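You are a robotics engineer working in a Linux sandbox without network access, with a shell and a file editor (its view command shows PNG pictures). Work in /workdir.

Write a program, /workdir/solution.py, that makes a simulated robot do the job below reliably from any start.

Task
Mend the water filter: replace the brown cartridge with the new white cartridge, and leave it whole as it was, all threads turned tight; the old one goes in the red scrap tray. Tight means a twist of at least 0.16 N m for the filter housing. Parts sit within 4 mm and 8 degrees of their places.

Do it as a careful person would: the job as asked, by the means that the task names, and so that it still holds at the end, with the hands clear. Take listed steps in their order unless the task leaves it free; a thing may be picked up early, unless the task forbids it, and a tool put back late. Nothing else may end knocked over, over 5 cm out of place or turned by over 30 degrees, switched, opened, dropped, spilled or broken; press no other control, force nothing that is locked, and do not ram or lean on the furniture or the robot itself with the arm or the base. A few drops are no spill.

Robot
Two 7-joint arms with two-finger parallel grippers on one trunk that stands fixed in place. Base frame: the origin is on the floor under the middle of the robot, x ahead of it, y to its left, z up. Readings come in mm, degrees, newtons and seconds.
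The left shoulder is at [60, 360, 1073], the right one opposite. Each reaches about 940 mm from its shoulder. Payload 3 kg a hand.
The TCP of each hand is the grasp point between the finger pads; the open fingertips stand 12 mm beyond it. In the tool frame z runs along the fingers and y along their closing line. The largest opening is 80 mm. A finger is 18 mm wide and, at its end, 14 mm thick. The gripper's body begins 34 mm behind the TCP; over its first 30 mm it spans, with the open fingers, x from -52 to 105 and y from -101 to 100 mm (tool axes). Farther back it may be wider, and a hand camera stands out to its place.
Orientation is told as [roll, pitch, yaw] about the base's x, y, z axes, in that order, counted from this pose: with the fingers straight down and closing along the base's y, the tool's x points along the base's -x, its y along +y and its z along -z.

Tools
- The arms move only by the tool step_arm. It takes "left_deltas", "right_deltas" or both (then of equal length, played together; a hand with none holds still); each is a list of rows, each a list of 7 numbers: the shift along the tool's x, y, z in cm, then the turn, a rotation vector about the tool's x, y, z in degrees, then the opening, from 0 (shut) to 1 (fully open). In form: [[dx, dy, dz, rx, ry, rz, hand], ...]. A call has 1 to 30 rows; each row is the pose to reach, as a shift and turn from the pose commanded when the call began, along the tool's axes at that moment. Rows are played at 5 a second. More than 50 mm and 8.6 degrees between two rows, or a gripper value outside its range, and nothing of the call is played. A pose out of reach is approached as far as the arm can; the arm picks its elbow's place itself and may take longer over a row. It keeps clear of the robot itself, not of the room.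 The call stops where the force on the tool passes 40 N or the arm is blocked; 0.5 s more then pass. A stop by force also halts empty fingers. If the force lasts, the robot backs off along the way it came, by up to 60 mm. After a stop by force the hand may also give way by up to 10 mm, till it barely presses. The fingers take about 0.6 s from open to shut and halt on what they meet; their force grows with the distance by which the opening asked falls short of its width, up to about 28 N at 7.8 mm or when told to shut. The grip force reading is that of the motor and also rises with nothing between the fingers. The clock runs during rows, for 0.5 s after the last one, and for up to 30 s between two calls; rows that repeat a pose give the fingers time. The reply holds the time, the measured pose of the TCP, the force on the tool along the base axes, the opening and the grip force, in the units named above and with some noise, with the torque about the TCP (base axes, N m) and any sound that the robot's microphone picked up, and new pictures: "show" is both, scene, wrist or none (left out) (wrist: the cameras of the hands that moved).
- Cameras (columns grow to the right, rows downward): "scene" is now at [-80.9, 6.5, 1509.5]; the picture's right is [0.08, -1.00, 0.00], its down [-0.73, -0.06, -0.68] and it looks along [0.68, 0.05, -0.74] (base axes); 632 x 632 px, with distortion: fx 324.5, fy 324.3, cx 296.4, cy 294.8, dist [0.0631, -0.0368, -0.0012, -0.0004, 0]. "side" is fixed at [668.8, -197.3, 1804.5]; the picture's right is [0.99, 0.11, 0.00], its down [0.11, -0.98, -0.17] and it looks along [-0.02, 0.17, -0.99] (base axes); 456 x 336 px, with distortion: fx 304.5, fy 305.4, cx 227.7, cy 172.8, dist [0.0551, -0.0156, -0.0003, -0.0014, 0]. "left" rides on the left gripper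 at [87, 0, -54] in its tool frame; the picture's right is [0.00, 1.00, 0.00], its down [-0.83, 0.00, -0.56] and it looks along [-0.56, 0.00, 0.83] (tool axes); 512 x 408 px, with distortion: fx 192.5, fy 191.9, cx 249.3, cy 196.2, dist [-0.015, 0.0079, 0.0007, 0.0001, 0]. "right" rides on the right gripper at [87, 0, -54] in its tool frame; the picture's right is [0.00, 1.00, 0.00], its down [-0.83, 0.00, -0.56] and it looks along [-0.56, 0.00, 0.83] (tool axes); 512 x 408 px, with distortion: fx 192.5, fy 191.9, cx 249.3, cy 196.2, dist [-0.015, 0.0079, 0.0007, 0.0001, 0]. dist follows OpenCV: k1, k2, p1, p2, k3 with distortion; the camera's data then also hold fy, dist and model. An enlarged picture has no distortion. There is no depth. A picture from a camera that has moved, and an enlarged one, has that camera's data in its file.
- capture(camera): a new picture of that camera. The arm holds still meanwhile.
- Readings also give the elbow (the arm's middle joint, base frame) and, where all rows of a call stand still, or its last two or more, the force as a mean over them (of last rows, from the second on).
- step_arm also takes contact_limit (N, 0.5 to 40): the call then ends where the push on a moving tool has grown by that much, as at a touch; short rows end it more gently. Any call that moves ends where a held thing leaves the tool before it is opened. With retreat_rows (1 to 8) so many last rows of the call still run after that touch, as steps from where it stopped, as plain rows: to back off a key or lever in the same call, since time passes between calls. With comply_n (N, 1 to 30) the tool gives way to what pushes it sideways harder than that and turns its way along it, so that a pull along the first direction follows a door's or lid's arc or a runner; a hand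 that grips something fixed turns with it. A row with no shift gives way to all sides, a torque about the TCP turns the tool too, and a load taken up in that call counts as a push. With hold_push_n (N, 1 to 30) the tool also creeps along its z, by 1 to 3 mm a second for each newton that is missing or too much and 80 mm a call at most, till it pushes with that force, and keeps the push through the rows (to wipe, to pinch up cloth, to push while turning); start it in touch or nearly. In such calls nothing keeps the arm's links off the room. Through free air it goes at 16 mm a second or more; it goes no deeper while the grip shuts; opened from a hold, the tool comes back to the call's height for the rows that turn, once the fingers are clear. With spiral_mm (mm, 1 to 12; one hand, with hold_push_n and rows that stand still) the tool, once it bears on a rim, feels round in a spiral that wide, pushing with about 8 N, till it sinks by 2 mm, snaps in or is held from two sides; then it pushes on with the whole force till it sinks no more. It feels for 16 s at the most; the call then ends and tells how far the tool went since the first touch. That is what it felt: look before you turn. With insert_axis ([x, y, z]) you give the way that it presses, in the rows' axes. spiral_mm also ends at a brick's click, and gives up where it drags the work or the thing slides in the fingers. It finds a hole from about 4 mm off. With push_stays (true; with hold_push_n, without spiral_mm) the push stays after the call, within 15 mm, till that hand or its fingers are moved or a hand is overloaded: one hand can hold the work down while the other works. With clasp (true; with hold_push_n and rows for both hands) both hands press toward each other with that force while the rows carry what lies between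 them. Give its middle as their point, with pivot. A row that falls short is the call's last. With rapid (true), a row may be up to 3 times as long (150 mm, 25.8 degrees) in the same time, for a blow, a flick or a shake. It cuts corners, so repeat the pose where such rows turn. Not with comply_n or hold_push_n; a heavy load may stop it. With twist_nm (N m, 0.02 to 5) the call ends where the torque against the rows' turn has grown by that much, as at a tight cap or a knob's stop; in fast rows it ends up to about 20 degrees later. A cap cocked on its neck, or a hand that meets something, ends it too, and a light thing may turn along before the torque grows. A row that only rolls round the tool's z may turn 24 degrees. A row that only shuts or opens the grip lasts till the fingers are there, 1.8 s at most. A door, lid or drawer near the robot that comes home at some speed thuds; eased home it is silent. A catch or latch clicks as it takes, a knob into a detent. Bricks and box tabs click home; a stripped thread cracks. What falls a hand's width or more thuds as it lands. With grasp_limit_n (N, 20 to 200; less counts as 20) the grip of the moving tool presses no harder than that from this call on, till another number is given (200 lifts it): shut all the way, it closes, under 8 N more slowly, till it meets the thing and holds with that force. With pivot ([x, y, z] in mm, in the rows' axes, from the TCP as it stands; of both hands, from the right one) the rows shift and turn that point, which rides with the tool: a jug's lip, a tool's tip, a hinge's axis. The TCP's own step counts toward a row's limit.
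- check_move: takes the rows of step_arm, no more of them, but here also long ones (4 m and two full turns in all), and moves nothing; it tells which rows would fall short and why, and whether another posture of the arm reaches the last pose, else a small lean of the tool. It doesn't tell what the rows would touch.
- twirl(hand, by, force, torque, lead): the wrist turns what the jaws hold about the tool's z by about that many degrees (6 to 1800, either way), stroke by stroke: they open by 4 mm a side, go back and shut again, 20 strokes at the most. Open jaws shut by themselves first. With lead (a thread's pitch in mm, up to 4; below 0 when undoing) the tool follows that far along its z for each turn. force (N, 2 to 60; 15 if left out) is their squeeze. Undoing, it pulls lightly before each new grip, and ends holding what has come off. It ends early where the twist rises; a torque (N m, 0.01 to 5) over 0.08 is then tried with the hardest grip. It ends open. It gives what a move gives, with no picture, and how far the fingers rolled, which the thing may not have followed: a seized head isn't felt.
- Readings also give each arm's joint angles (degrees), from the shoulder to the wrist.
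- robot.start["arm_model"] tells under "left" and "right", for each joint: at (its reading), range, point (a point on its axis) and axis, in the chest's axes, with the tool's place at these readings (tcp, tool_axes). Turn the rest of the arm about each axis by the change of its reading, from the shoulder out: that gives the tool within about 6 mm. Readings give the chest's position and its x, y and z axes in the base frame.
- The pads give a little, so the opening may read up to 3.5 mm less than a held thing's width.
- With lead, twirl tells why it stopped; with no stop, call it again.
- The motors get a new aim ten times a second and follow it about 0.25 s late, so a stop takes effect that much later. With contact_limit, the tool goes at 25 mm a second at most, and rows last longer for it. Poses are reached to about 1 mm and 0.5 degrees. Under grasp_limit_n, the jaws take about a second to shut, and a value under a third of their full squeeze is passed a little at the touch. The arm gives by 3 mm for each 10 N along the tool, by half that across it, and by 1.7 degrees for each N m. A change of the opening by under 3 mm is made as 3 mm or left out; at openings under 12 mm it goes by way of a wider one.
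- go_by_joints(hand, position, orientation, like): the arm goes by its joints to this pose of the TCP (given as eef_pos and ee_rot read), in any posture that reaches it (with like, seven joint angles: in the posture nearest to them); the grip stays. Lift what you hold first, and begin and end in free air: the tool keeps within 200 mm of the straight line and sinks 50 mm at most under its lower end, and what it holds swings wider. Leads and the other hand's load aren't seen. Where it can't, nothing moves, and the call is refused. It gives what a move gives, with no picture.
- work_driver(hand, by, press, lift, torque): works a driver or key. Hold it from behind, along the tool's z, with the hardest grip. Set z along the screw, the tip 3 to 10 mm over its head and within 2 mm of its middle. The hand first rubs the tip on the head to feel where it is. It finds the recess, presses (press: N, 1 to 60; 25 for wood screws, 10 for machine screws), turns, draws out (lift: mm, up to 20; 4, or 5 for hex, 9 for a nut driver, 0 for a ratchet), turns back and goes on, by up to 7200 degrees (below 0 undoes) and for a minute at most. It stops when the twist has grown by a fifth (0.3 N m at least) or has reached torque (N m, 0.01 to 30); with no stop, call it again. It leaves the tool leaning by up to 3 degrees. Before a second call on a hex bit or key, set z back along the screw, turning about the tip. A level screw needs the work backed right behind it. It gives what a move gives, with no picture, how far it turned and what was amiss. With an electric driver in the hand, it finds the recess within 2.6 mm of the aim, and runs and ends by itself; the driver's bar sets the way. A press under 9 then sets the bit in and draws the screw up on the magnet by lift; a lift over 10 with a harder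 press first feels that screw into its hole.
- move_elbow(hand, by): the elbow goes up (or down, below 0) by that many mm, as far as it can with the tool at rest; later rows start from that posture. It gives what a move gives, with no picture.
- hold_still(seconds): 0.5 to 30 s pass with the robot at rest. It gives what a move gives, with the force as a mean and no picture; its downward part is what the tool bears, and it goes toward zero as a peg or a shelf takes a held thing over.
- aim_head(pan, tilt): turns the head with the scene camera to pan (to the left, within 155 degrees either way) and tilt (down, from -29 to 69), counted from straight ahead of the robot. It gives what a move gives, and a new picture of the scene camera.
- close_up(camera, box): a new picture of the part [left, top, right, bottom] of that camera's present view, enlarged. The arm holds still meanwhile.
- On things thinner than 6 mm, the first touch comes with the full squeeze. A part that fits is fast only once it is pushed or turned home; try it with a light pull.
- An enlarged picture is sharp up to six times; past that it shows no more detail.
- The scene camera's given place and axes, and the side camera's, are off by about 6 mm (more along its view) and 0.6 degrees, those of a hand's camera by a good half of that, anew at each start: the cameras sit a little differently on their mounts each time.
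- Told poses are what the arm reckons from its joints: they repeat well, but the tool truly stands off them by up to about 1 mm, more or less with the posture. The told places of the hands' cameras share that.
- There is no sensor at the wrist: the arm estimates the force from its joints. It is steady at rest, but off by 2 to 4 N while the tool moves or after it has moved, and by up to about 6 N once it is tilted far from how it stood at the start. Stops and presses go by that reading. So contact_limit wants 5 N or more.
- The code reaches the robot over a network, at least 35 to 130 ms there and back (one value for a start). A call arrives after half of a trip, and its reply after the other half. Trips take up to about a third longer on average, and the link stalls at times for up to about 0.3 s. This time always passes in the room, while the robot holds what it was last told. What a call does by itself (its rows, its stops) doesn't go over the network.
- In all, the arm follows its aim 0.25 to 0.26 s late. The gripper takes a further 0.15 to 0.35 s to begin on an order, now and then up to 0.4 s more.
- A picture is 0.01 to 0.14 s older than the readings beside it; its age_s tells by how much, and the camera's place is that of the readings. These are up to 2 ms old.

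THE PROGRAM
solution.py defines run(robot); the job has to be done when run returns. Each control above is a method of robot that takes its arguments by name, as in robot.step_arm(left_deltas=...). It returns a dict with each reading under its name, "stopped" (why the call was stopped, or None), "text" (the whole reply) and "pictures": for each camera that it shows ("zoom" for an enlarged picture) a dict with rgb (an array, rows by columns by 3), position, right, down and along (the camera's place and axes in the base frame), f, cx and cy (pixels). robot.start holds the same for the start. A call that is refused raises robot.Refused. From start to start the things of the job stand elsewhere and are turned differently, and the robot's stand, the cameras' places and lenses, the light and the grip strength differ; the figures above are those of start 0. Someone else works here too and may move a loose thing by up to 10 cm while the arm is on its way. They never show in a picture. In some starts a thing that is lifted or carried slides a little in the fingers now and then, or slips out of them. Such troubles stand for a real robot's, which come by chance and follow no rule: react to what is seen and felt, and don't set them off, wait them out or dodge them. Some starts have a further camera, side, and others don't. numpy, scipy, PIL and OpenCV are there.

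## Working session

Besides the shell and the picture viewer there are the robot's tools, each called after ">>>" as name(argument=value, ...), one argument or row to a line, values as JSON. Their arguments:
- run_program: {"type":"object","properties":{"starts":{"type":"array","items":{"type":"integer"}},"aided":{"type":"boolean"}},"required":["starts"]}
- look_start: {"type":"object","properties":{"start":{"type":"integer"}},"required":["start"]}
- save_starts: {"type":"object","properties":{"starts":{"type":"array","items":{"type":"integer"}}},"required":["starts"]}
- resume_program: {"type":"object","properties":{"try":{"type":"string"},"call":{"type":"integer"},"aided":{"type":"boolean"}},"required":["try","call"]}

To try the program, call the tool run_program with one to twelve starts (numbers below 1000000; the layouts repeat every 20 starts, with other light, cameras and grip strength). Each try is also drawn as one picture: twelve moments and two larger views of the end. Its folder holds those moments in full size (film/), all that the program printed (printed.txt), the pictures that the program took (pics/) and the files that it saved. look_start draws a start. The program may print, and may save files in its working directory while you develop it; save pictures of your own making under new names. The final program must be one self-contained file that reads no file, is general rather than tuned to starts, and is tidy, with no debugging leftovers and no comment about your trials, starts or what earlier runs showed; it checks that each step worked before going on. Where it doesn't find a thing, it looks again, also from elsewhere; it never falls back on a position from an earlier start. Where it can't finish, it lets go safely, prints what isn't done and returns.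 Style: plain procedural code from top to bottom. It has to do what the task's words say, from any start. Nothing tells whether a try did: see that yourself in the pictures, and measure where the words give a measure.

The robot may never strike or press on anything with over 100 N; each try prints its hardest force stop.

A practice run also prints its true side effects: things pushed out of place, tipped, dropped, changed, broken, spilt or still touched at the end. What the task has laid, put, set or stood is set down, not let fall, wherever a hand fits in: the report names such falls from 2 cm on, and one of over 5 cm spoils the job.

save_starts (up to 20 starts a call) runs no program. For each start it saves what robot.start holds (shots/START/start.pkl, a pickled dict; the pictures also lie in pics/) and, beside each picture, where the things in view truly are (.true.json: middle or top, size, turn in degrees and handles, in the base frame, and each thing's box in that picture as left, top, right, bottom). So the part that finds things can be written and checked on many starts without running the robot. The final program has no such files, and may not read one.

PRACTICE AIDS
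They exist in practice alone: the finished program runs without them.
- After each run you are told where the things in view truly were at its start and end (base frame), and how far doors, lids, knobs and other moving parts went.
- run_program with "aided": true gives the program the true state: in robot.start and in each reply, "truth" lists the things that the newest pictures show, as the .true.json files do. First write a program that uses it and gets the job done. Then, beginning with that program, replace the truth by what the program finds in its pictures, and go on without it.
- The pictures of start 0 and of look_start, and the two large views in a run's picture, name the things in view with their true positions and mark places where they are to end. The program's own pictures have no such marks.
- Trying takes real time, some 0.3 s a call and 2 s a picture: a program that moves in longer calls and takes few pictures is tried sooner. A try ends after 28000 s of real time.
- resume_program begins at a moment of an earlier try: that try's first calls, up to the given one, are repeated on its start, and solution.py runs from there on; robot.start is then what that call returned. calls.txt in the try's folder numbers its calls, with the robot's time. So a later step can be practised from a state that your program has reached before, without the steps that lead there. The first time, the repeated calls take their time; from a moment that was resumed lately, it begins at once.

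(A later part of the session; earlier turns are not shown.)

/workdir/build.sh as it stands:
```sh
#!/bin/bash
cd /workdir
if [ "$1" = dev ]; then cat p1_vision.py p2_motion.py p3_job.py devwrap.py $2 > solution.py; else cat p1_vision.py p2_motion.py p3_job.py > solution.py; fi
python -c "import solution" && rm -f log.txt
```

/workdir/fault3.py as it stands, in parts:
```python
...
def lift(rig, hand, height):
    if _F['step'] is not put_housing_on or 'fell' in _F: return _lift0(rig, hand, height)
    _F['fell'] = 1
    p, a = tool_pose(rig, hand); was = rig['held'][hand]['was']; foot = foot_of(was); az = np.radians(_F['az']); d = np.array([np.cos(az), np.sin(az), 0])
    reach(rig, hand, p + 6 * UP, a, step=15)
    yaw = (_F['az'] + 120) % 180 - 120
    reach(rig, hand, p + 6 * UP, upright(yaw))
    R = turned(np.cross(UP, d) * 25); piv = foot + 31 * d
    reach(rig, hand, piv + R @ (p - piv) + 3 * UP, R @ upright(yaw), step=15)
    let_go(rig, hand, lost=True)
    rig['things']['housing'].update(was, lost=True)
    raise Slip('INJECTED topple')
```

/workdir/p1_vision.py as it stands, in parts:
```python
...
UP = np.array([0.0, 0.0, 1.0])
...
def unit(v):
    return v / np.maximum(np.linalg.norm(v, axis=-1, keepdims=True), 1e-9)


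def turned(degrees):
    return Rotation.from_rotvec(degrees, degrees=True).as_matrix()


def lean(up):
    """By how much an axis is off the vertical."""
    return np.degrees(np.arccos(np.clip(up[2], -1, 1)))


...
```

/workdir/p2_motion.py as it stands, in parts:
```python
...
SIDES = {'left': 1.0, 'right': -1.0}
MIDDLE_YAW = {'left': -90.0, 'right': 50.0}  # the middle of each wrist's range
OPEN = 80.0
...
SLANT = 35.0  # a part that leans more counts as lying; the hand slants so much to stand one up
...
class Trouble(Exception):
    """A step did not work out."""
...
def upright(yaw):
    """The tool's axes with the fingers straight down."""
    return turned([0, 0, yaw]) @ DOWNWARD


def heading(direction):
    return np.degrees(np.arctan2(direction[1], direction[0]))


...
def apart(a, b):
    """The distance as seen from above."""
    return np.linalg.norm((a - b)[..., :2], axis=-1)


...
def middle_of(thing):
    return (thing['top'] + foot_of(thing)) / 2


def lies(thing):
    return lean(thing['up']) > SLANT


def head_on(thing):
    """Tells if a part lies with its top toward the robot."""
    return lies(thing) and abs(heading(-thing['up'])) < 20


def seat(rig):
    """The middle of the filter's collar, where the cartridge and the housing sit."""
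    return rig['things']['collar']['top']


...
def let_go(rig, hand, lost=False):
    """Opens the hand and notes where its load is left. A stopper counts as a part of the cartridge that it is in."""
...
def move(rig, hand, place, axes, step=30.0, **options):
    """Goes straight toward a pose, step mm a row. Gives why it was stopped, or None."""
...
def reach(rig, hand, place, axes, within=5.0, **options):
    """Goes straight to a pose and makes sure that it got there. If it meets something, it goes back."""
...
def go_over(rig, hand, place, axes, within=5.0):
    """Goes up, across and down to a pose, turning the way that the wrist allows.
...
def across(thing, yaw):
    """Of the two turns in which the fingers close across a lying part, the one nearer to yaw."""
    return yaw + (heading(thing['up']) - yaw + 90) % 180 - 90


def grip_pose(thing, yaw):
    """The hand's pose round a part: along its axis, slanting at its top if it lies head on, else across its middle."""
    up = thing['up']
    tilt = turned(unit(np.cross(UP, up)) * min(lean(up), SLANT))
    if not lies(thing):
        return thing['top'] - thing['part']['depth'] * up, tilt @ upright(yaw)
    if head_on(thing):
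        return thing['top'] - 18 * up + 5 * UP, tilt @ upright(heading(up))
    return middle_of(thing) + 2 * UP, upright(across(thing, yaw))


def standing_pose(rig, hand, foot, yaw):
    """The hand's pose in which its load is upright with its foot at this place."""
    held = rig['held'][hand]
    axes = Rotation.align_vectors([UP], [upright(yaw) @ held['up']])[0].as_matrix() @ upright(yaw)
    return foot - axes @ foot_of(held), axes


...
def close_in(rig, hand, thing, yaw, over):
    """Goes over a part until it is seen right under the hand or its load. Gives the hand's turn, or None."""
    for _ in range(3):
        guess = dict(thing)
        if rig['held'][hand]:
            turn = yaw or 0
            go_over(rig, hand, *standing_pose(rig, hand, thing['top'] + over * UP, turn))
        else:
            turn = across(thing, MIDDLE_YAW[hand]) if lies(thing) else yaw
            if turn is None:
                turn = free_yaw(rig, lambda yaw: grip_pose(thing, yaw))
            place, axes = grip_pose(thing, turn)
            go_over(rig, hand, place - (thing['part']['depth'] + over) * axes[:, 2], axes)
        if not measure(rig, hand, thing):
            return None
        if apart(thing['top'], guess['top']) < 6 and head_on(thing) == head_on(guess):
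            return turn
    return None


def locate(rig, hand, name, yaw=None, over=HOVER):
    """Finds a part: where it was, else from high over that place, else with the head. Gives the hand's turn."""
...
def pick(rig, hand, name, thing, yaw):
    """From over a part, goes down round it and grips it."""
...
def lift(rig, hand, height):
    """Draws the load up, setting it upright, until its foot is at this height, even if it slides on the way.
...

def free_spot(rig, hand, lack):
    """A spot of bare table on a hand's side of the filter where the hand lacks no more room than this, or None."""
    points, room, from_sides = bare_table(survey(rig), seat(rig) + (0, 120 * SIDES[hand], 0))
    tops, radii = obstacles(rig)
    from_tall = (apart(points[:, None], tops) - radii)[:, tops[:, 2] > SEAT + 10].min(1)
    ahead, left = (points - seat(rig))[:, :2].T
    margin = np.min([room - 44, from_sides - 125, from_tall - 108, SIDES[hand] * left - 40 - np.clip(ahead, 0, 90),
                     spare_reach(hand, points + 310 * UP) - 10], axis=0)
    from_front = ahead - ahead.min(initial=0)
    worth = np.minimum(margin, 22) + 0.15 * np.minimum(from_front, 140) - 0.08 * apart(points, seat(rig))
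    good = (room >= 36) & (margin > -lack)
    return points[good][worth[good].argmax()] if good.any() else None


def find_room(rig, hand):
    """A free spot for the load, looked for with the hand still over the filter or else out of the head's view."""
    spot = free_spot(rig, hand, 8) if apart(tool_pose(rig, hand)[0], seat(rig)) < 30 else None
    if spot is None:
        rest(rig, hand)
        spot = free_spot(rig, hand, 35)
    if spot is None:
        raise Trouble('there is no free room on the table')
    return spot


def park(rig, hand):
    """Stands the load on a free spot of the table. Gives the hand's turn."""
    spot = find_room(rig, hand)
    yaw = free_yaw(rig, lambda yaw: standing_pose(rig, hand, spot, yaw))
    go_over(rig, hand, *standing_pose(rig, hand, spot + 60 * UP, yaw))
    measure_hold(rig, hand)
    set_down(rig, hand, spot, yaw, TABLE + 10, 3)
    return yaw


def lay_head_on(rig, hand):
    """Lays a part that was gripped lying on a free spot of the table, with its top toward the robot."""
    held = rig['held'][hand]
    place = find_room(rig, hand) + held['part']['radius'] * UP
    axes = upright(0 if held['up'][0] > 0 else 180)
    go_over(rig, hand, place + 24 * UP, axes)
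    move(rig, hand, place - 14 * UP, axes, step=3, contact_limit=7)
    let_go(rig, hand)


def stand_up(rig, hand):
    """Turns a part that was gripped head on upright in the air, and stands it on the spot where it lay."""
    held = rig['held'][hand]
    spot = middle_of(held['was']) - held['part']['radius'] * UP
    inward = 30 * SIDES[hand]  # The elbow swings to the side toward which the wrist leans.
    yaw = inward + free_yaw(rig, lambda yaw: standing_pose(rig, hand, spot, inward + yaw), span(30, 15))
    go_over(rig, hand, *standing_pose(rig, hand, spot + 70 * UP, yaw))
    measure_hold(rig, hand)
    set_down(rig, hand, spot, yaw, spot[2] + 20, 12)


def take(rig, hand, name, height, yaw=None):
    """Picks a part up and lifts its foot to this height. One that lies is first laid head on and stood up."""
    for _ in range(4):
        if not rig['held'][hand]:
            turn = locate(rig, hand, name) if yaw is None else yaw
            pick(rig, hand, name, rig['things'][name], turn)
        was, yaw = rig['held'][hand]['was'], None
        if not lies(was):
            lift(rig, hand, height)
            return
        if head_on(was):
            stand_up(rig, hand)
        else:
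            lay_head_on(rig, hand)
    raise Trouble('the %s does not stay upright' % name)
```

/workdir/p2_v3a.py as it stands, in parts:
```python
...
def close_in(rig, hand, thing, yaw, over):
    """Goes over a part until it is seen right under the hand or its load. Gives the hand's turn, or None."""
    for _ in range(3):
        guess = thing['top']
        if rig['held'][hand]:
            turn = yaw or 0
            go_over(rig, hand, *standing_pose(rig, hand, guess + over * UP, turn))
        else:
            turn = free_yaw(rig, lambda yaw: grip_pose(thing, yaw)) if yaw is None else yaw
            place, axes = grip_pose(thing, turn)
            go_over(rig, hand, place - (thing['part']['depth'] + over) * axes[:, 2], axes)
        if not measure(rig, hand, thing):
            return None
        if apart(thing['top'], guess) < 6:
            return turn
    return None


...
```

```bash
cd /workdir && cp p2_motion.py p2_v3c.py && cp p3_job.py p3_v3c.py && python - <<'EOF'
p=open('p2_motion.py').read()
j=open('p3_job.py').read()
def rep(a,b):
    global p
    assert p.count(a)==1,(p.count(a),a)
    p=p.replace(a,b)
def repj(a,b):
    global j
    assert j.count(a)==1,(j.count(a),a)
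    j=j.replace(a,b)
rep("MIDDLE_YAW = {'left': -90.0, 'right': 50.0}  # the middle of each wrist's range","MIDDLE_YAW = {'left': -60.0, 'right': 60.0}  # the middle of each wrist's range")
rep(p[p.index('def head_on('):p.index('def seat(')],'')
rep(p[p.index('def grip_pose('):p.index('def standing_pose(')],'''def grip_pose(thing, yaw):
    """The hand's pose round a part: along its axis or, if it lies, across it.

    A lying part is gripped by its middle, unless its top points inward and toward the robot. Only then can the hand
    slant, with the camera toward the foot, and grip it by the top to stand it up.
    """
    up = thing['up']
    tilt = turned(unit(np.cross(UP, up)) * min(lean(up), SLANT))
    if not lies(thing):
        return thing['top'] - thing['part']['depth'] * up, tilt @ upright(yaw)
    if abs(yaw) > 100 and upright(yaw)[:, 0] @ up < 0:
        return thing['top'] - 18 * up + 5 * UP, tilt @ upright(heading(up))
    return middle_of(thing) + 2 * UP, upright(across(thing, yaw))


''')
rep("        guess = dict(thing)\n","        guess = thing['top']\n")
rep("standing_pose(rig, hand, thing['top'] + over * UP, turn))","standing_pose(rig, hand, guess + over * UP, turn))")
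rep("if apart(thing['top'], guess['top']) < 6 and head_on(thing) == head_on(guess):","if apart(thing['top'], guess) < 6:")
rep('''def free_spot(rig, hand, lack):
    """A spot of bare table on a hand's side of the filter where the hand lacks no more room than this, or None."""
''','''def free_spot(rig, hand, inset, lack):
    """A spot of bare table on a hand's side of the filter where the hand lacks no more room than lack, or None.

    It is best near the filter and inset so far from the table's front edge.
    """
''')
rep('''    from_front = ahead - ahead.min(initial=0)
    worth = np.minimum(margin, 22) + 0.25 * np.minimum(from_front, 140) - 0.08 * apart(points, seat(rig))
'''.replace('0.25','0.15'),'''    from_front = np.minimum(ahead - ahead.min(initial=0), 140)
    worth = np.minimum(margin, 22) - 0.15 * np.abs(from_front - inset) - 0.08 * apart(points, seat(rig))
''')
rep("def find_room(rig, hand):","def find_room(rig, hand, inset):")
rep("free_spot(rig, hand, 8)","free_spot(rig, hand, inset, 8)")
rep("free_spot(rig, hand, 35)","free_spot(rig, hand, inset, 35)")
rep("    spot = find_room(rig, hand)\n","    spot = find_room(rig, hand, 140)\n")
rep(p[p.index('def lay_head_on('):p.index('def stand_up(')],'''def lay_down(rig, hand):
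    """Lays a part that was gripped lying on a free spot in front, with its top inward and toward the robot."""
    held = rig['held'][hand]
    place = find_room(rig, hand, 50) + held['part']['radius'] * UP
    axes = upright(SIDES[hand] * (50 if held['up'][0] > 0 else -130))
    go_over(rig, hand, place + 24 * UP, axes)
    move(rig, hand, place - 14 * UP, axes, step=3, contact_limit=7)
    let_go(rig, hand)


''')
rep("Turns a part that was gripped head on upright in the air, and stands it on the spot where it lay.","Turns a lying part that was gripped by its top upright in the air, and stands it on the spot where it lay.")
rep(p[p.index('def take('):],'''def take(rig, hand, name, height, yaw=None):
    """Picks a part up and lifts its foot to this height. One that lies is first laid the right way and stood up."""
    for _ in range(4):
        if not rig['held'][hand]:
            turn = locate(rig, hand, name) if yaw is None else yaw
            pick(rig, hand, name, rig['things'][name], turn)
        held, yaw = rig['held'][hand], None
        if not lies(held['was']):
            lift(rig, hand, height)
            return
        if np.linalg.norm(held['top']) < held['part']['length'] / 3:
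            stand_up(rig, hand)
        else:
            lay_down(rig, hand)
    raise Trouble('the %s does not stay upright' % name)
''')
repj("lay_head_on(rig, hand)","lay_down(rig, hand)")
open('p2_motion.py','w').write(p)
open('p3_job.py','w').write(j)
f=open('fault3.py').read()
f=f.replace(f[f.index('_AZ = '):f.index('_F = {}')],"_AZ = {0: 170, 1: 20, 2: 10, 3: 30, 4: 170, 5: 120, 6: 150, 7: 160, 8: 165, 9: 160, 10: 60, 11: 0, 12: 160, 13: 20, 14: 140, 15: 170, 16: 160, 17: 20, 18: 160, 19: 160}\n")
f=f.replace("R @ (p - piv) + 3 * UP","R @ (p - piv) + 7 * UP").replace("reach(rig, hand, p + 6 * UP, a, step=15)","reach(rig, hand, p + 10 * UP, a, step=15)").replace("p + 6 * UP, upright(yaw)","p + 10 * UP, upright(yaw)")
open('fault3.py','w').write(f)
EOF
./build.sh dev fault3.py; awk 'length>120' p1_vision.py p2_motion.py p3_job.py; grep -n "MIDDLE_YAW" p2_motion.py p3_job.py
```

```text
p2_motion.py:7:MIDDLE_YAW = {'left': -60.0, 'right': 60.0}  # the middle of each wrist's range
p2_motion.py:195:    if np.ptp((np.array([first, last]) - MIDDLE_YAW[hand] + 180) % 360) > 150:
p2_motion.py:196:        reach(rig, hand, tool_pose(rig, hand)[0], upright(MIDDLE_YAW[hand]))
p2_motion.py:330:            turn = across(thing, MIDDLE_YAW[hand]) if lies(thing) else yaw
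```

>>> run_program(
  starts=[0,1,2,3,8,9,10,11,12,15,16,17],
  aided=true,
)

```text
start 0: the program ran to its end; ended at 393 s after 269 calls; force stops 1, the hardest at 40 N; side effects: none; picture: runs/043_start0/film.png
truly, at the start (base frame, mm): water filter base middle [635.0, -18.0, 815.0], turned -76.0 degrees; white cartridge middle [686.0, 276.0, 811.0], turned -65.0 degrees; cartridge stopper middle [616.0, 23.0, 899.0], turned -76.0 degrees; filter housing middle [616.0, 23.0, 852.0], turned -76.0 degrees; brown cartridge middle [616.0, 23.0, 838.0], turned -76.0 degrees; filter scrap top [674.0, -308.0, 754.0], turned -71.0 degrees; teal tray middle [686.0, 276.0, 756.0], turned -65.0 degrees; red scrap tray middle [674.0, -308.0, 767.0], turned -71.0 degrees
truly, at the end (base frame, mm): water filter base middle [635.0, -18.0, 815.0], turned -76.0 degrees; white cartridge middle [617.0, 23.0, 838.0], turned -65.0 degrees; cartridge stopper middle [616.0, 23.0, 899.0], turned -61.0 degrees; filter housing middle [569.0, 153.0, 786.0], turned -58.0 degrees; brown cartridge middle [673.0, -310.0, 811.0], turned -45.0 degrees; filter scrap top [674.0, -308.0, 754.0], turned -71.0 degrees; red scrap tray middle [674.0, -308.0, 767.0], turned -71.0 degrees; teal tray middle [686.0, 276.0, 756.0], turned -65.0 degrees
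Could not put the housing back: INJECTED topple.
Could not put the housing back: the left hand met something.
Could not put the housing back: the left hand met something.
Could not put the housing back: the left hand met something.
Could not put the housing back: the left hand met something.
Could not put the housing back: the left hand met something.
Not done: put the housing back; screw the housing tight.

start 1: the program ran to its end; ended at 405 s after 268 calls; force stops 0; side effects: filter housing on the floor; picture: runs/043_start1/film.png
truly, at the start (base frame, mm): water filter base middle [734.0, -31.0, 815.0], turned -98.0 degrees; white cartridge middle [754.0, 229.0, 811.0], turned -80.0 degrees; cartridge stopper middle [732.0, 15.0, 899.0], turned -98.0 degrees; filter housing middle [732.0, 15.0, 852.0], turned -98.0 degrees; brown cartridge middle [732.0, 15.0, 838.0], turned -98.0 degrees; filter scrap top [724.0, -345.0, 754.0], turned -106.0 degrees; red scrap tray middle [724.0, -345.0, 767.0], turned -106.0 degrees; water filter leaflet middle [949.0, -281.0, 883.0], turned -91.0 degrees; teal tray middle [754.0, 229.0, 756.0], turned -80.0 degrees
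truly, at the end (base frame, mm): water filter base middle [734.0, -30.0, 815.0], turned -98.0 degrees; white cartridge middle [732.0, 15.0, 838.0], turned -64.0 degrees; cartridge stopper middle [732.0, 15.0, 899.0], turned -128.0 degrees; filter housing middle [429.0, 177.0, 30.0], turned 55.0 degrees; brown cartridge middle [723.0, -345.0, 811.0], turned -124.0 degrees; filter scrap top [725.0, -344.0, 754.0], turned -106.0 degrees; red scrap tray middle [725.0, -344.0, 767.0], turned -106.0 degrees; teal tray middle [754.0, 229.0, 756.0], turned -80.0 degrees
Could not put the old cartridge in the red tray: the old cartridge slipped out.
Could not put the housing back: INJECTED topple.
Could not put the housing back: the housing is not to be found.
Could not put the housing back: the housing is not to be found.
Could not put the housing back: the housing is not to be found.
Could not put the housing back: the housing is not to be found.
Could not put the housing back: the housing is not to be found.
Not done: put the housing back; screw the housing tight.

start 2: the program ran to its end; ended at 294 s after 213 calls; force stops 5, the hardest at 52 N; side effects: none; picture: runs/043_start2/film.png
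truly, at the start (base frame, mm): water filter base middle [676.0, -76.0, 815.0], turned -156.0 degrees; white cartridge middle [696.0, 169.0, 811.0], turned -78.0 degrees; cartridge stopper middle [713.0, -50.0, 899.0], turned -156.0 degrees; filter housing middle [713.0, -50.0, 852.0], turned -156.0 degrees; brown cartridge middle [713.0, -50.0, 838.0], turned -156.0 degrees; filter scrap top [671.0, -323.0, 754.0], turned -66.0 degrees; teal tray middle [696.0, 169.0, 756.0], turned -78.0 degrees; red scrap tray middle [671.0, -323.0, 767.0], turned -66.0 degrees
truly, at the end (base frame, mm): water filter base middle [676.0, -75.0, 815.0], turned -156.0 degrees; white cartridge middle [714.0, -49.0, 838.0], turned -64.0 degrees; cartridge stopper middle [714.0, -49.0, 899.0], turned -157.0 degrees; filter housing middle [688.0, 36.0, 780.0], turned -158.0 degrees; brown cartridge middle [671.0, -323.0, 811.0], turned -155.0 degrees; filter scrap top [671.0, -323.0, 754.0], turned -66.0 degrees; red scrap tray middle [671.0, -323.0, 767.0], turned -66.0 degrees; teal tray middle [696.0, 169.0, 756.0], turned -78.0 degrees
Could not put the housing back: INJECTED topple.
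Could not put the housing back: the left hand met something.
Could not put the housing back: the left hand met something.
Could not put the housing back: the left hand met something.
Could not put the housing back: the left hand met something.
Could not put the housing back: the left hand met something.
Not done: put the housing back; screw the housing tight.

start 3: the program ran to its end; ended at 375 s after 249 calls; force stops 0; side effects: none; picture: runs/043_start3/film.png
truly, at the start (base frame, mm): water filter base middle [735.0, 8.0, 815.0], turned -93.0 degrees; white cartridge middle [714.0, 278.0, 811.0], turned -103.0 degrees; cartridge stopper middle [729.0, 52.0, 899.0], turned -93.0 degrees; filter housing middle [729.0, 52.0, 852.0], turned -93.0 degrees; brown cartridge middle [729.0, 52.0, 838.0], turned -93.0 degrees; filter scrap top [708.0, -236.0, 754.0], turned -71.0 degrees; teal tray middle [714.0, 278.0, 756.0], turned -103.0 degrees
truly, at the end (base frame, mm): water filter base middle [736.0, 8.0, 815.0], turned -93.0 degrees; white cartridge middle [729.0, 52.0, 838.0], turned -73.0 degrees; cartridge stopper middle [729.0, 52.0, 899.0], turned -124.0 degrees; filter housing middle [729.0, 52.0, 861.0], turned 49.0 degrees; brown cartridge middle [707.0, -235.0, 811.0], turned -122.0 degrees; filter scrap top [708.0, -236.0, 754.0], turned -71.0 degrees; red scrap tray middle [708.0, -236.0, 767.0], turned -71.0 degrees; teal tray middle [714.0, 278.0, 756.0], turned -103.0 degrees
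Could not put the housing back: INJECTED topple.
The filter is mended.

start 8: the program ran to its end; ended at 296 s after 225 calls; force stops 0; side effects: none; picture: runs/043_start8/film.png
truly, at the start (base frame, mm): water filter base middle [609.0, 3.0, 815.0], turned -119.0 degrees; white cartridge middle [650.0, 301.0, 811.0], turned -104.0 degrees; cartridge stopper middle [623.0, 46.0, 899.0], turned -119.0 degrees; filter housing middle [623.0, 46.0, 852.0], turned -119.0 degrees; brown cartridge middle [623.0, 46.0, 838.0], turned -119.0 degrees; filter scrap top [591.0, -228.0, 754.0], turned -85.0 degrees; red scrap tray middle [591.0, -228.0, 767.0], turned -85.0 degrees; water filter leaflet middle [904.0, -143.0, 883.0], turned -85.0 degrees; teal tray middle [650.0, 301.0, 756.0], turned -104.0 degrees
truly, at the end (base frame, mm): water filter base middle [609.0, 3.0, 815.0], turned -118.0 degrees; white cartridge middle [623.0, 46.0, 838.0], turned -110.0 degrees; cartridge stopper middle [624.0, 46.0, 899.0], turned -115.0 degrees; filter housing middle [676.0, 142.0, 780.0], turned -101.0 degrees; brown cartridge middle [591.0, -230.0, 811.0], turned -119.0 degrees; filter scrap top [591.0, -228.0, 754.0], turned -85.0 degrees; teal tray middle [650.0, 301.0, 756.0], turned -104.0 degrees; red scrap tray middle [591.0, -228.0, 767.0], turned -85.0 degrees
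Could not put the housing back: INJECTED topple.
Could not put the housing back: the left hand met something.
Could not put the housing back: the left hand met something.
Could not put the housing back: the left hand met something.
Could not put the housing back: the left hand met something.
Could not put the housing back: the left hand met something.
Not done: put the housing back; screw the housing tight.

start 9: the program ran to its end; ended at 353 s after 232 calls; force stops 0; side effects: none; picture: runs/043_start9/film.png
truly, at the start (base frame, mm): water filter base middle [669.0, 36.0, 815.0], turned -50.0 degrees; white cartridge middle [655.0, 330.0, 811.0], turned -102.0 degrees; cartridge stopper middle [633.0, 65.0, 899.0], turned -50.0 degrees; filter housing middle [633.0, 65.0, 852.0], turned -50.0 degrees; brown cartridge middle [633.0, 65.0, 838.0], turned -50.0 degrees; filter scrap top [667.0, -205.0, 754.0], turned -92.0 degrees; teal tray middle [655.0, 330.0, 756.0], turned -102.0 degrees; red scrap tray middle [667.0, -205.0, 767.0], turned -92.0 degrees
truly, at the end (base frame, mm): water filter base middle [669.0, 37.0, 815.0], turned -50.0 degrees; white cartridge middle [633.0, 65.0, 838.0], turned -102.0 degrees; cartridge stopper middle [633.0, 65.0, 899.0], turned -53.0 degrees; filter housing middle [633.0, 65.0, 861.0], turned -90.0 degrees; brown cartridge middle [664.0, -205.0, 811.0], turned -50.0 degrees; filter scrap top [667.0, -205.0, 754.0], turned -92.0 degrees; teal tray middle [657.0, 334.0, 756.0], turned -103.0 degrees; red scrap tray middle [667.0, -205.0, 767.0], turned -92.0 degrees
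Could not put the housing back: INJECTED topple.
The filter is mended.

start 10: the program ran to its end; ended at 367 s after 251 calls; force stops 0; side effects: none; picture: runs/043_start10/film.png
truly, at the start (base frame, mm): water filter base middle [450.0, -56.0, 815.0], turned -73.0 degrees; white cartridge middle [507.0, 262.0, 811.0], turned -98.0 degrees; cartridge stopper middle [428.0, -16.0, 899.0], turned -73.0 degrees; filter housing middle [428.0, -16.0, 852.0], turned -73.0 degrees; brown cartridge middle [428.0, -16.0, 838.0], turned -73.0 degrees; filter scrap top [462.0, -304.0, 754.0], turned -90.0 degrees; water filter leaflet middle [701.0, -232.0, 883.0], turned -88.0 degrees; red scrap tray middle [462.0, -304.0, 767.0], turned -90.0 degrees; teal tray middle [507.0, 262.0, 756.0], turned -98.0 degrees
truly, at the end (base frame, mm): water filter base middle [451.0, -57.0, 815.0], turned -73.0 degrees; white cartridge middle [429.0, -16.0, 838.0], turned -97.0 degrees; cartridge stopper middle [429.0, -16.0, 899.0], turned -55.0 degrees; filter housing middle [395.0, 123.0, 779.0], turned 142.0 degrees; brown cartridge middle [462.0, -304.0, 811.0], turned -42.0 degrees; filter scrap top [463.0, -303.0, 754.0], turned -90.0 degrees; water filter leaflet middle [701.0, -232.0, 883.0], turned -88.0 degrees; teal tray middle [507.0, 263.0, 756.0], turned -98.0 degrees; red scrap tray middle [463.0, -303.0, 767.0], turned -90.0 degrees
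Could not put the housing back: INJECTED topple.
Could not put the housing back: the left hand met something.
Could not put the housing back: the left hand met something.
Could not put the housing back: the left hand met something.
Could not put the housing back: the left hand met something.
Could not put the housing back: the left hand met something.
Not done: put the housing back; screw the housing tight.

start 11: the program ran to its end; ended at 279 s after 189 calls; force stops 5, the hardest at 40 N; side effects: none; picture: runs/043_start11/film.png
truly, at the start (base frame, mm): water filter base middle [704.0, -34.0, 815.0], turned -113.0 degrees; white cartridge middle [713.0, 206.0, 811.0], turned -90.0 degrees; cartridge stopper middle [714.0, 10.0, 899.0], turned -113.0 degrees; filter housing middle [714.0, 10.0, 852.0], turned -113.0 degrees; brown cartridge middle [714.0, 10.0, 838.0], turned -113.0 degrees; filter scrap top [702.0, -302.0, 754.0], turned -79.0 degrees; red scrap tray middle [702.0, -302.0, 767.0], turned -79.0 degrees; teal tray middle [713.0, 206.0, 756.0], turned -90.0 degrees
truly, at the end (base frame, mm): water filter base middle [704.0, -34.0, 815.0], turned -113.0 degrees; white cartridge middle [734.0, 323.0, 777.0], turned 142.0 degrees; cartridge stopper middle [785.0, 429.0, 765.0], turned -180.0 degrees; filter housing middle [697.0, 359.0, 820.0], turned -11.0 degrees; brown cartridge middle [701.0, -304.0, 811.0], turned -113.0 degrees; filter scrap top [702.0, -302.0, 754.0], turned -79.0 degrees; red scrap tray middle [702.0, -302.0, 767.0], turned -79.0 degrees; teal tray middle [713.0, 206.0, 756.0], turned -90.0 degrees
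Could not set the new cartridge on the filter: the new cartridge slipped out.
Could not set the new cartridge on the filter: the left hand met something.
Could not set the new cartridge on the filter: the left hand met something.
Could not set the new cartridge on the filter: the left hand met something.
Could not set the new cartridge on the filter: the left hand met something.
Could not set the new cartridge on the filter: the left hand met something.
Not done: set the new cartridge on the filter; put the housing back; screw the housing tight.

start 12: the program ran to its end; ended at 384 s after 266 calls; force stops 0; side effects: none; picture: runs/043_start12/film.png
truly, at the start (base frame, mm): water filter base middle [564.0, 12.0, 815.0], turned -100.0 degrees; white cartridge middle [618.0, 296.0, 811.0], turned -122.0 degrees; cartridge stopper middle [563.0, 57.0, 899.0], turned -100.0 degrees; filter housing middle [563.0, 57.0, 852.0], turned -100.0 degrees; brown cartridge middle [563.0, 57.0, 838.0], turned -100.0 degrees; filter scrap top [563.0, -234.0, 754.0], turned -74.0 degrees; water filter leaflet middle [788.0, -171.0, 883.0], turned -86.0 degrees; teal tray middle [618.0, 296.0, 756.0], turned -122.0 degrees; red scrap tray middle [563.0, -234.0, 767.0], turned -74.0 degrees
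truly, at the end (base frame, mm): water filter base middle [564.0, 12.0, 815.0], turned -100.0 degrees; white cartridge middle [563.0, 57.0, 838.0], turned -122.0 degrees; cartridge stopper middle [563.0, 57.0, 899.0], turned -147.0 degrees; filter housing middle [564.0, 57.0, 861.0], turned -173.0 degrees; brown cartridge middle [563.0, -234.0, 811.0], turned -107.0 degrees; filter scrap top [564.0, -234.0, 754.0], turned -74.0 degrees; red scrap tray middle [564.0, -234.0, 767.0], turned -74.0 degrees; teal tray middle [619.0, 297.0, 756.0], turned -122.0 degrees; water filter leaflet middle [788.0, -171.0, 883.0], turned -86.0 degrees
Could not take the housing off: the housing slipped out.
Could not put the housing back: INJECTED topple.
The filter is mended.

start 15: the program ran to its end; ended at 389 s after 263 calls; force stops 1, the hardest at 40 N; side effects: none; picture: runs/043_start15/film.png
truly, at the start (base frame, mm): water filter base middle [568.0, 51.0, 815.0], turned -58.0 degrees; white cartridge middle [615.0, 300.0, 811.0], turned -108.0 degrees; cartridge stopper middle [537.0, 85.0, 899.0], turned -58.0 degrees; filter housing middle [537.0, 85.0, 852.0], turned -58.0 degrees; brown cartridge middle [537.0, 85.0, 838.0], turned -58.0 degrees; filter scrap top [617.0, -221.0, 754.0], turned -70.0 degrees; water filter leaflet middle [821.0, -179.0, 883.0], turned -88.0 degrees; red scrap tray middle [617.0, -221.0, 767.0], turned -70.0 degrees; teal tray middle [615.0, 300.0, 756.0], turned -108.0 degrees
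truly, at the end (base frame, mm): water filter base middle [568.0, 52.0, 815.0], turned -58.0 degrees; white cartridge middle [538.0, 85.0, 838.0], turned -108.0 degrees; cartridge stopper middle [538.0, 85.0, 899.0], turned -58.0 degrees; filter housing middle [480.0, 196.0, 786.0], turned 146.0 degrees; brown cartridge middle [613.0, -222.0, 811.0], turned -59.0 degrees; filter scrap top [618.0, -221.0, 754.0], turned -70.0 degrees; red scrap tray middle [618.0, -221.0, 767.0], turned -70.0 degrees; teal tray middle [615.0, 300.0, 756.0], turned -108.0 degrees; water filter leaflet middle [821.0, -179.0, 883.0], turned -88.0 degrees
Could not put the housing back: INJECTED topple.
Could not put the housing back: the left hand met something.
Could not put the housing back: the left hand met something.
Could not put the housing back: the left hand met something.
Could not put the housing back: the left hand met something.
Could not put the housing back: the left hand met something.
Not done: put the housing back; screw the housing tight.

start 16: the program ran to its end; ended at 384 s after 248 calls; force stops 1, the hardest at 53 N; side effects: none; picture: runs/043_start16/film.png
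truly, at the start (base frame, mm): water filter base middle [605.0, 17.0, 815.0], turned -127.0 degrees; white cartridge middle [637.0, 328.0, 811.0], turned -78.0 degrees; cartridge stopper middle [625.0, 57.0, 899.0], turned -127.0 degrees; filter housing middle [625.0, 57.0, 852.0], turned -127.0 degrees; brown cartridge middle [625.0, 57.0, 838.0], turned -127.0 degrees; filter scrap top [626.0, -230.0, 754.0], turned -73.0 degrees; red scrap tray middle [626.0, -230.0, 767.0], turned -73.0 degrees; water filter leaflet middle [905.0, -144.0, 883.0], turned -93.0 degrees; teal tray middle [637.0, 328.0, 756.0], turned -78.0 degrees
truly, at the end (base frame, mm): water filter base middle [604.0, 17.0, 815.0], turned -126.0 degrees; white cartridge middle [623.0, 57.0, 838.0], turned -77.0 degrees; cartridge stopper middle [623.0, 57.0, 899.0], turned -125.0 degrees; filter housing middle [568.0, 137.0, 780.0], turned 138.0 degrees; brown cartridge middle [624.0, -230.0, 811.0], turned -126.0 degrees; filter scrap top [626.0, -229.0, 754.0], turned -73.0 degrees; teal tray middle [637.0, 328.0, 756.0], turned -78.0 degrees; red scrap tray middle [626.0, -229.0, 767.0], turned -73.0 degrees
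Could not put the housing back: INJECTED topple.
Could not put the housing back: the left hand met something.
Could not put the housing back: the left hand met something.
Could not put the housing back: the left hand met something.
Could not put the housing back: the left hand met something.
Could not put the housing back: the left hand met something.
Not done: put the housing back; screw the housing tight.

start 17: the program ran to its end; ended at 400 s after 274 calls; force stops 0; side effects: none; picture: runs/043_start17/film.png
truly, at the start (base frame, mm): water filter base middle [724.0, 2.0, 815.0], turned -107.0 degrees; white cartridge middle [720.0, 287.0, 811.0], turned -127.0 degrees; cartridge stopper middle [729.0, 47.0, 899.0], turned -107.0 degrees; filter housing middle [729.0, 47.0, 852.0], turned -107.0 degrees; brown cartridge middle [729.0, 47.0, 838.0], turned -107.0 degrees; filter scrap top [690.0, -279.0, 754.0], turned -107.0 degrees; teal tray middle [720.0, 287.0, 756.0], turned -127.0 degrees; red scrap tray middle [690.0, -279.0, 767.0], turned -107.0 degrees
truly, at the end (base frame, mm): water filter base middle [724.0, 2.0, 815.0], turned -107.0 degrees; white cartridge middle [729.0, 47.0, 838.0], turned -97.0 degrees; cartridge stopper middle [729.0, 47.0, 899.0], turned -122.0 degrees; filter housing middle [729.0, 47.0, 861.0], turned 7.0 degrees; brown cartridge middle [689.0, -277.0, 811.0], turned -121.0 degrees; filter scrap top [691.0, -279.0, 754.0], turned -107.0 degrees; red scrap tray middle [691.0, -279.0, 767.0], turned -107.0 degrees; teal tray middle [742.0, 308.0, 756.0], turned -129.0 degrees
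Could not put the housing back: INJECTED topple.
Could not put the housing back: the housing slipped out.
Could not put the housing back: the grip missed the housing.
The filter is mended.
```

```bash
cd /workdir && ls && cat build.sh && wc -l p1_vision.py p2_motion.py p3_job.py && ls runs | tail -30
```

```text
build.sh
dev.py
devwrap.py
dims.py
dims2.py
e1.py
e2.py
e3.py
e4.py
e5.py
e6.py
e7.py
e8.py
fault0.py
fault1.py
fault2.py
fault3.py
final_v1.py
final_v2.py
lg.sh
lib0.py
mk.sh
mont.py
p1_vision.py
p2_motion.py
p2_old.py
p2_v3a.py
p2_v3c.py
p3_job.py
p3_old.py
p3_v3a.py
p3_v3c.py
pics
rect.py
runs
shots
solution.py
start0
stats.py
survey.py
t1.py
t10.py
t11.py
t12.py
t13.py
t14.py
t15.py
t16.py
t17.py
t18.py
t19.py
t2.py
t20.py
t21.py
t22.py
t23.py
t3.py
t4.py
t5.py
t6.py
t7.py
t8.py
t9.py
x_el.py
x_probe.py
x_strip.py
#!/bin/bash
cd /workdir
if [ "$1" = dev ]; then cat p1_vision.py p2_motion.py p3_job.py devwrap.py $2 > solution.py; else cat p1_vision.py p2_motion.py p3_job.py > solution.py; fi
python -c "import solution" && rm -f log.txt
  347 p1_vision.py
  530 p2_motion.py
  290 p3_job.py
 1167 total
037_start8
037_start9
038_start1
039_start1
040_start1
041_start1
042_start0
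042_start10
042_start11
042_start12
042_start13
042_start14
042_start2
042_start3
042_start4
042_start5
042_start6
042_start7
043_start0
043_start1
043_start10
043_start11
043_start12
043_start15
043_start16
043_start17
043_start2
043_start3
043_start8
043_start9
```

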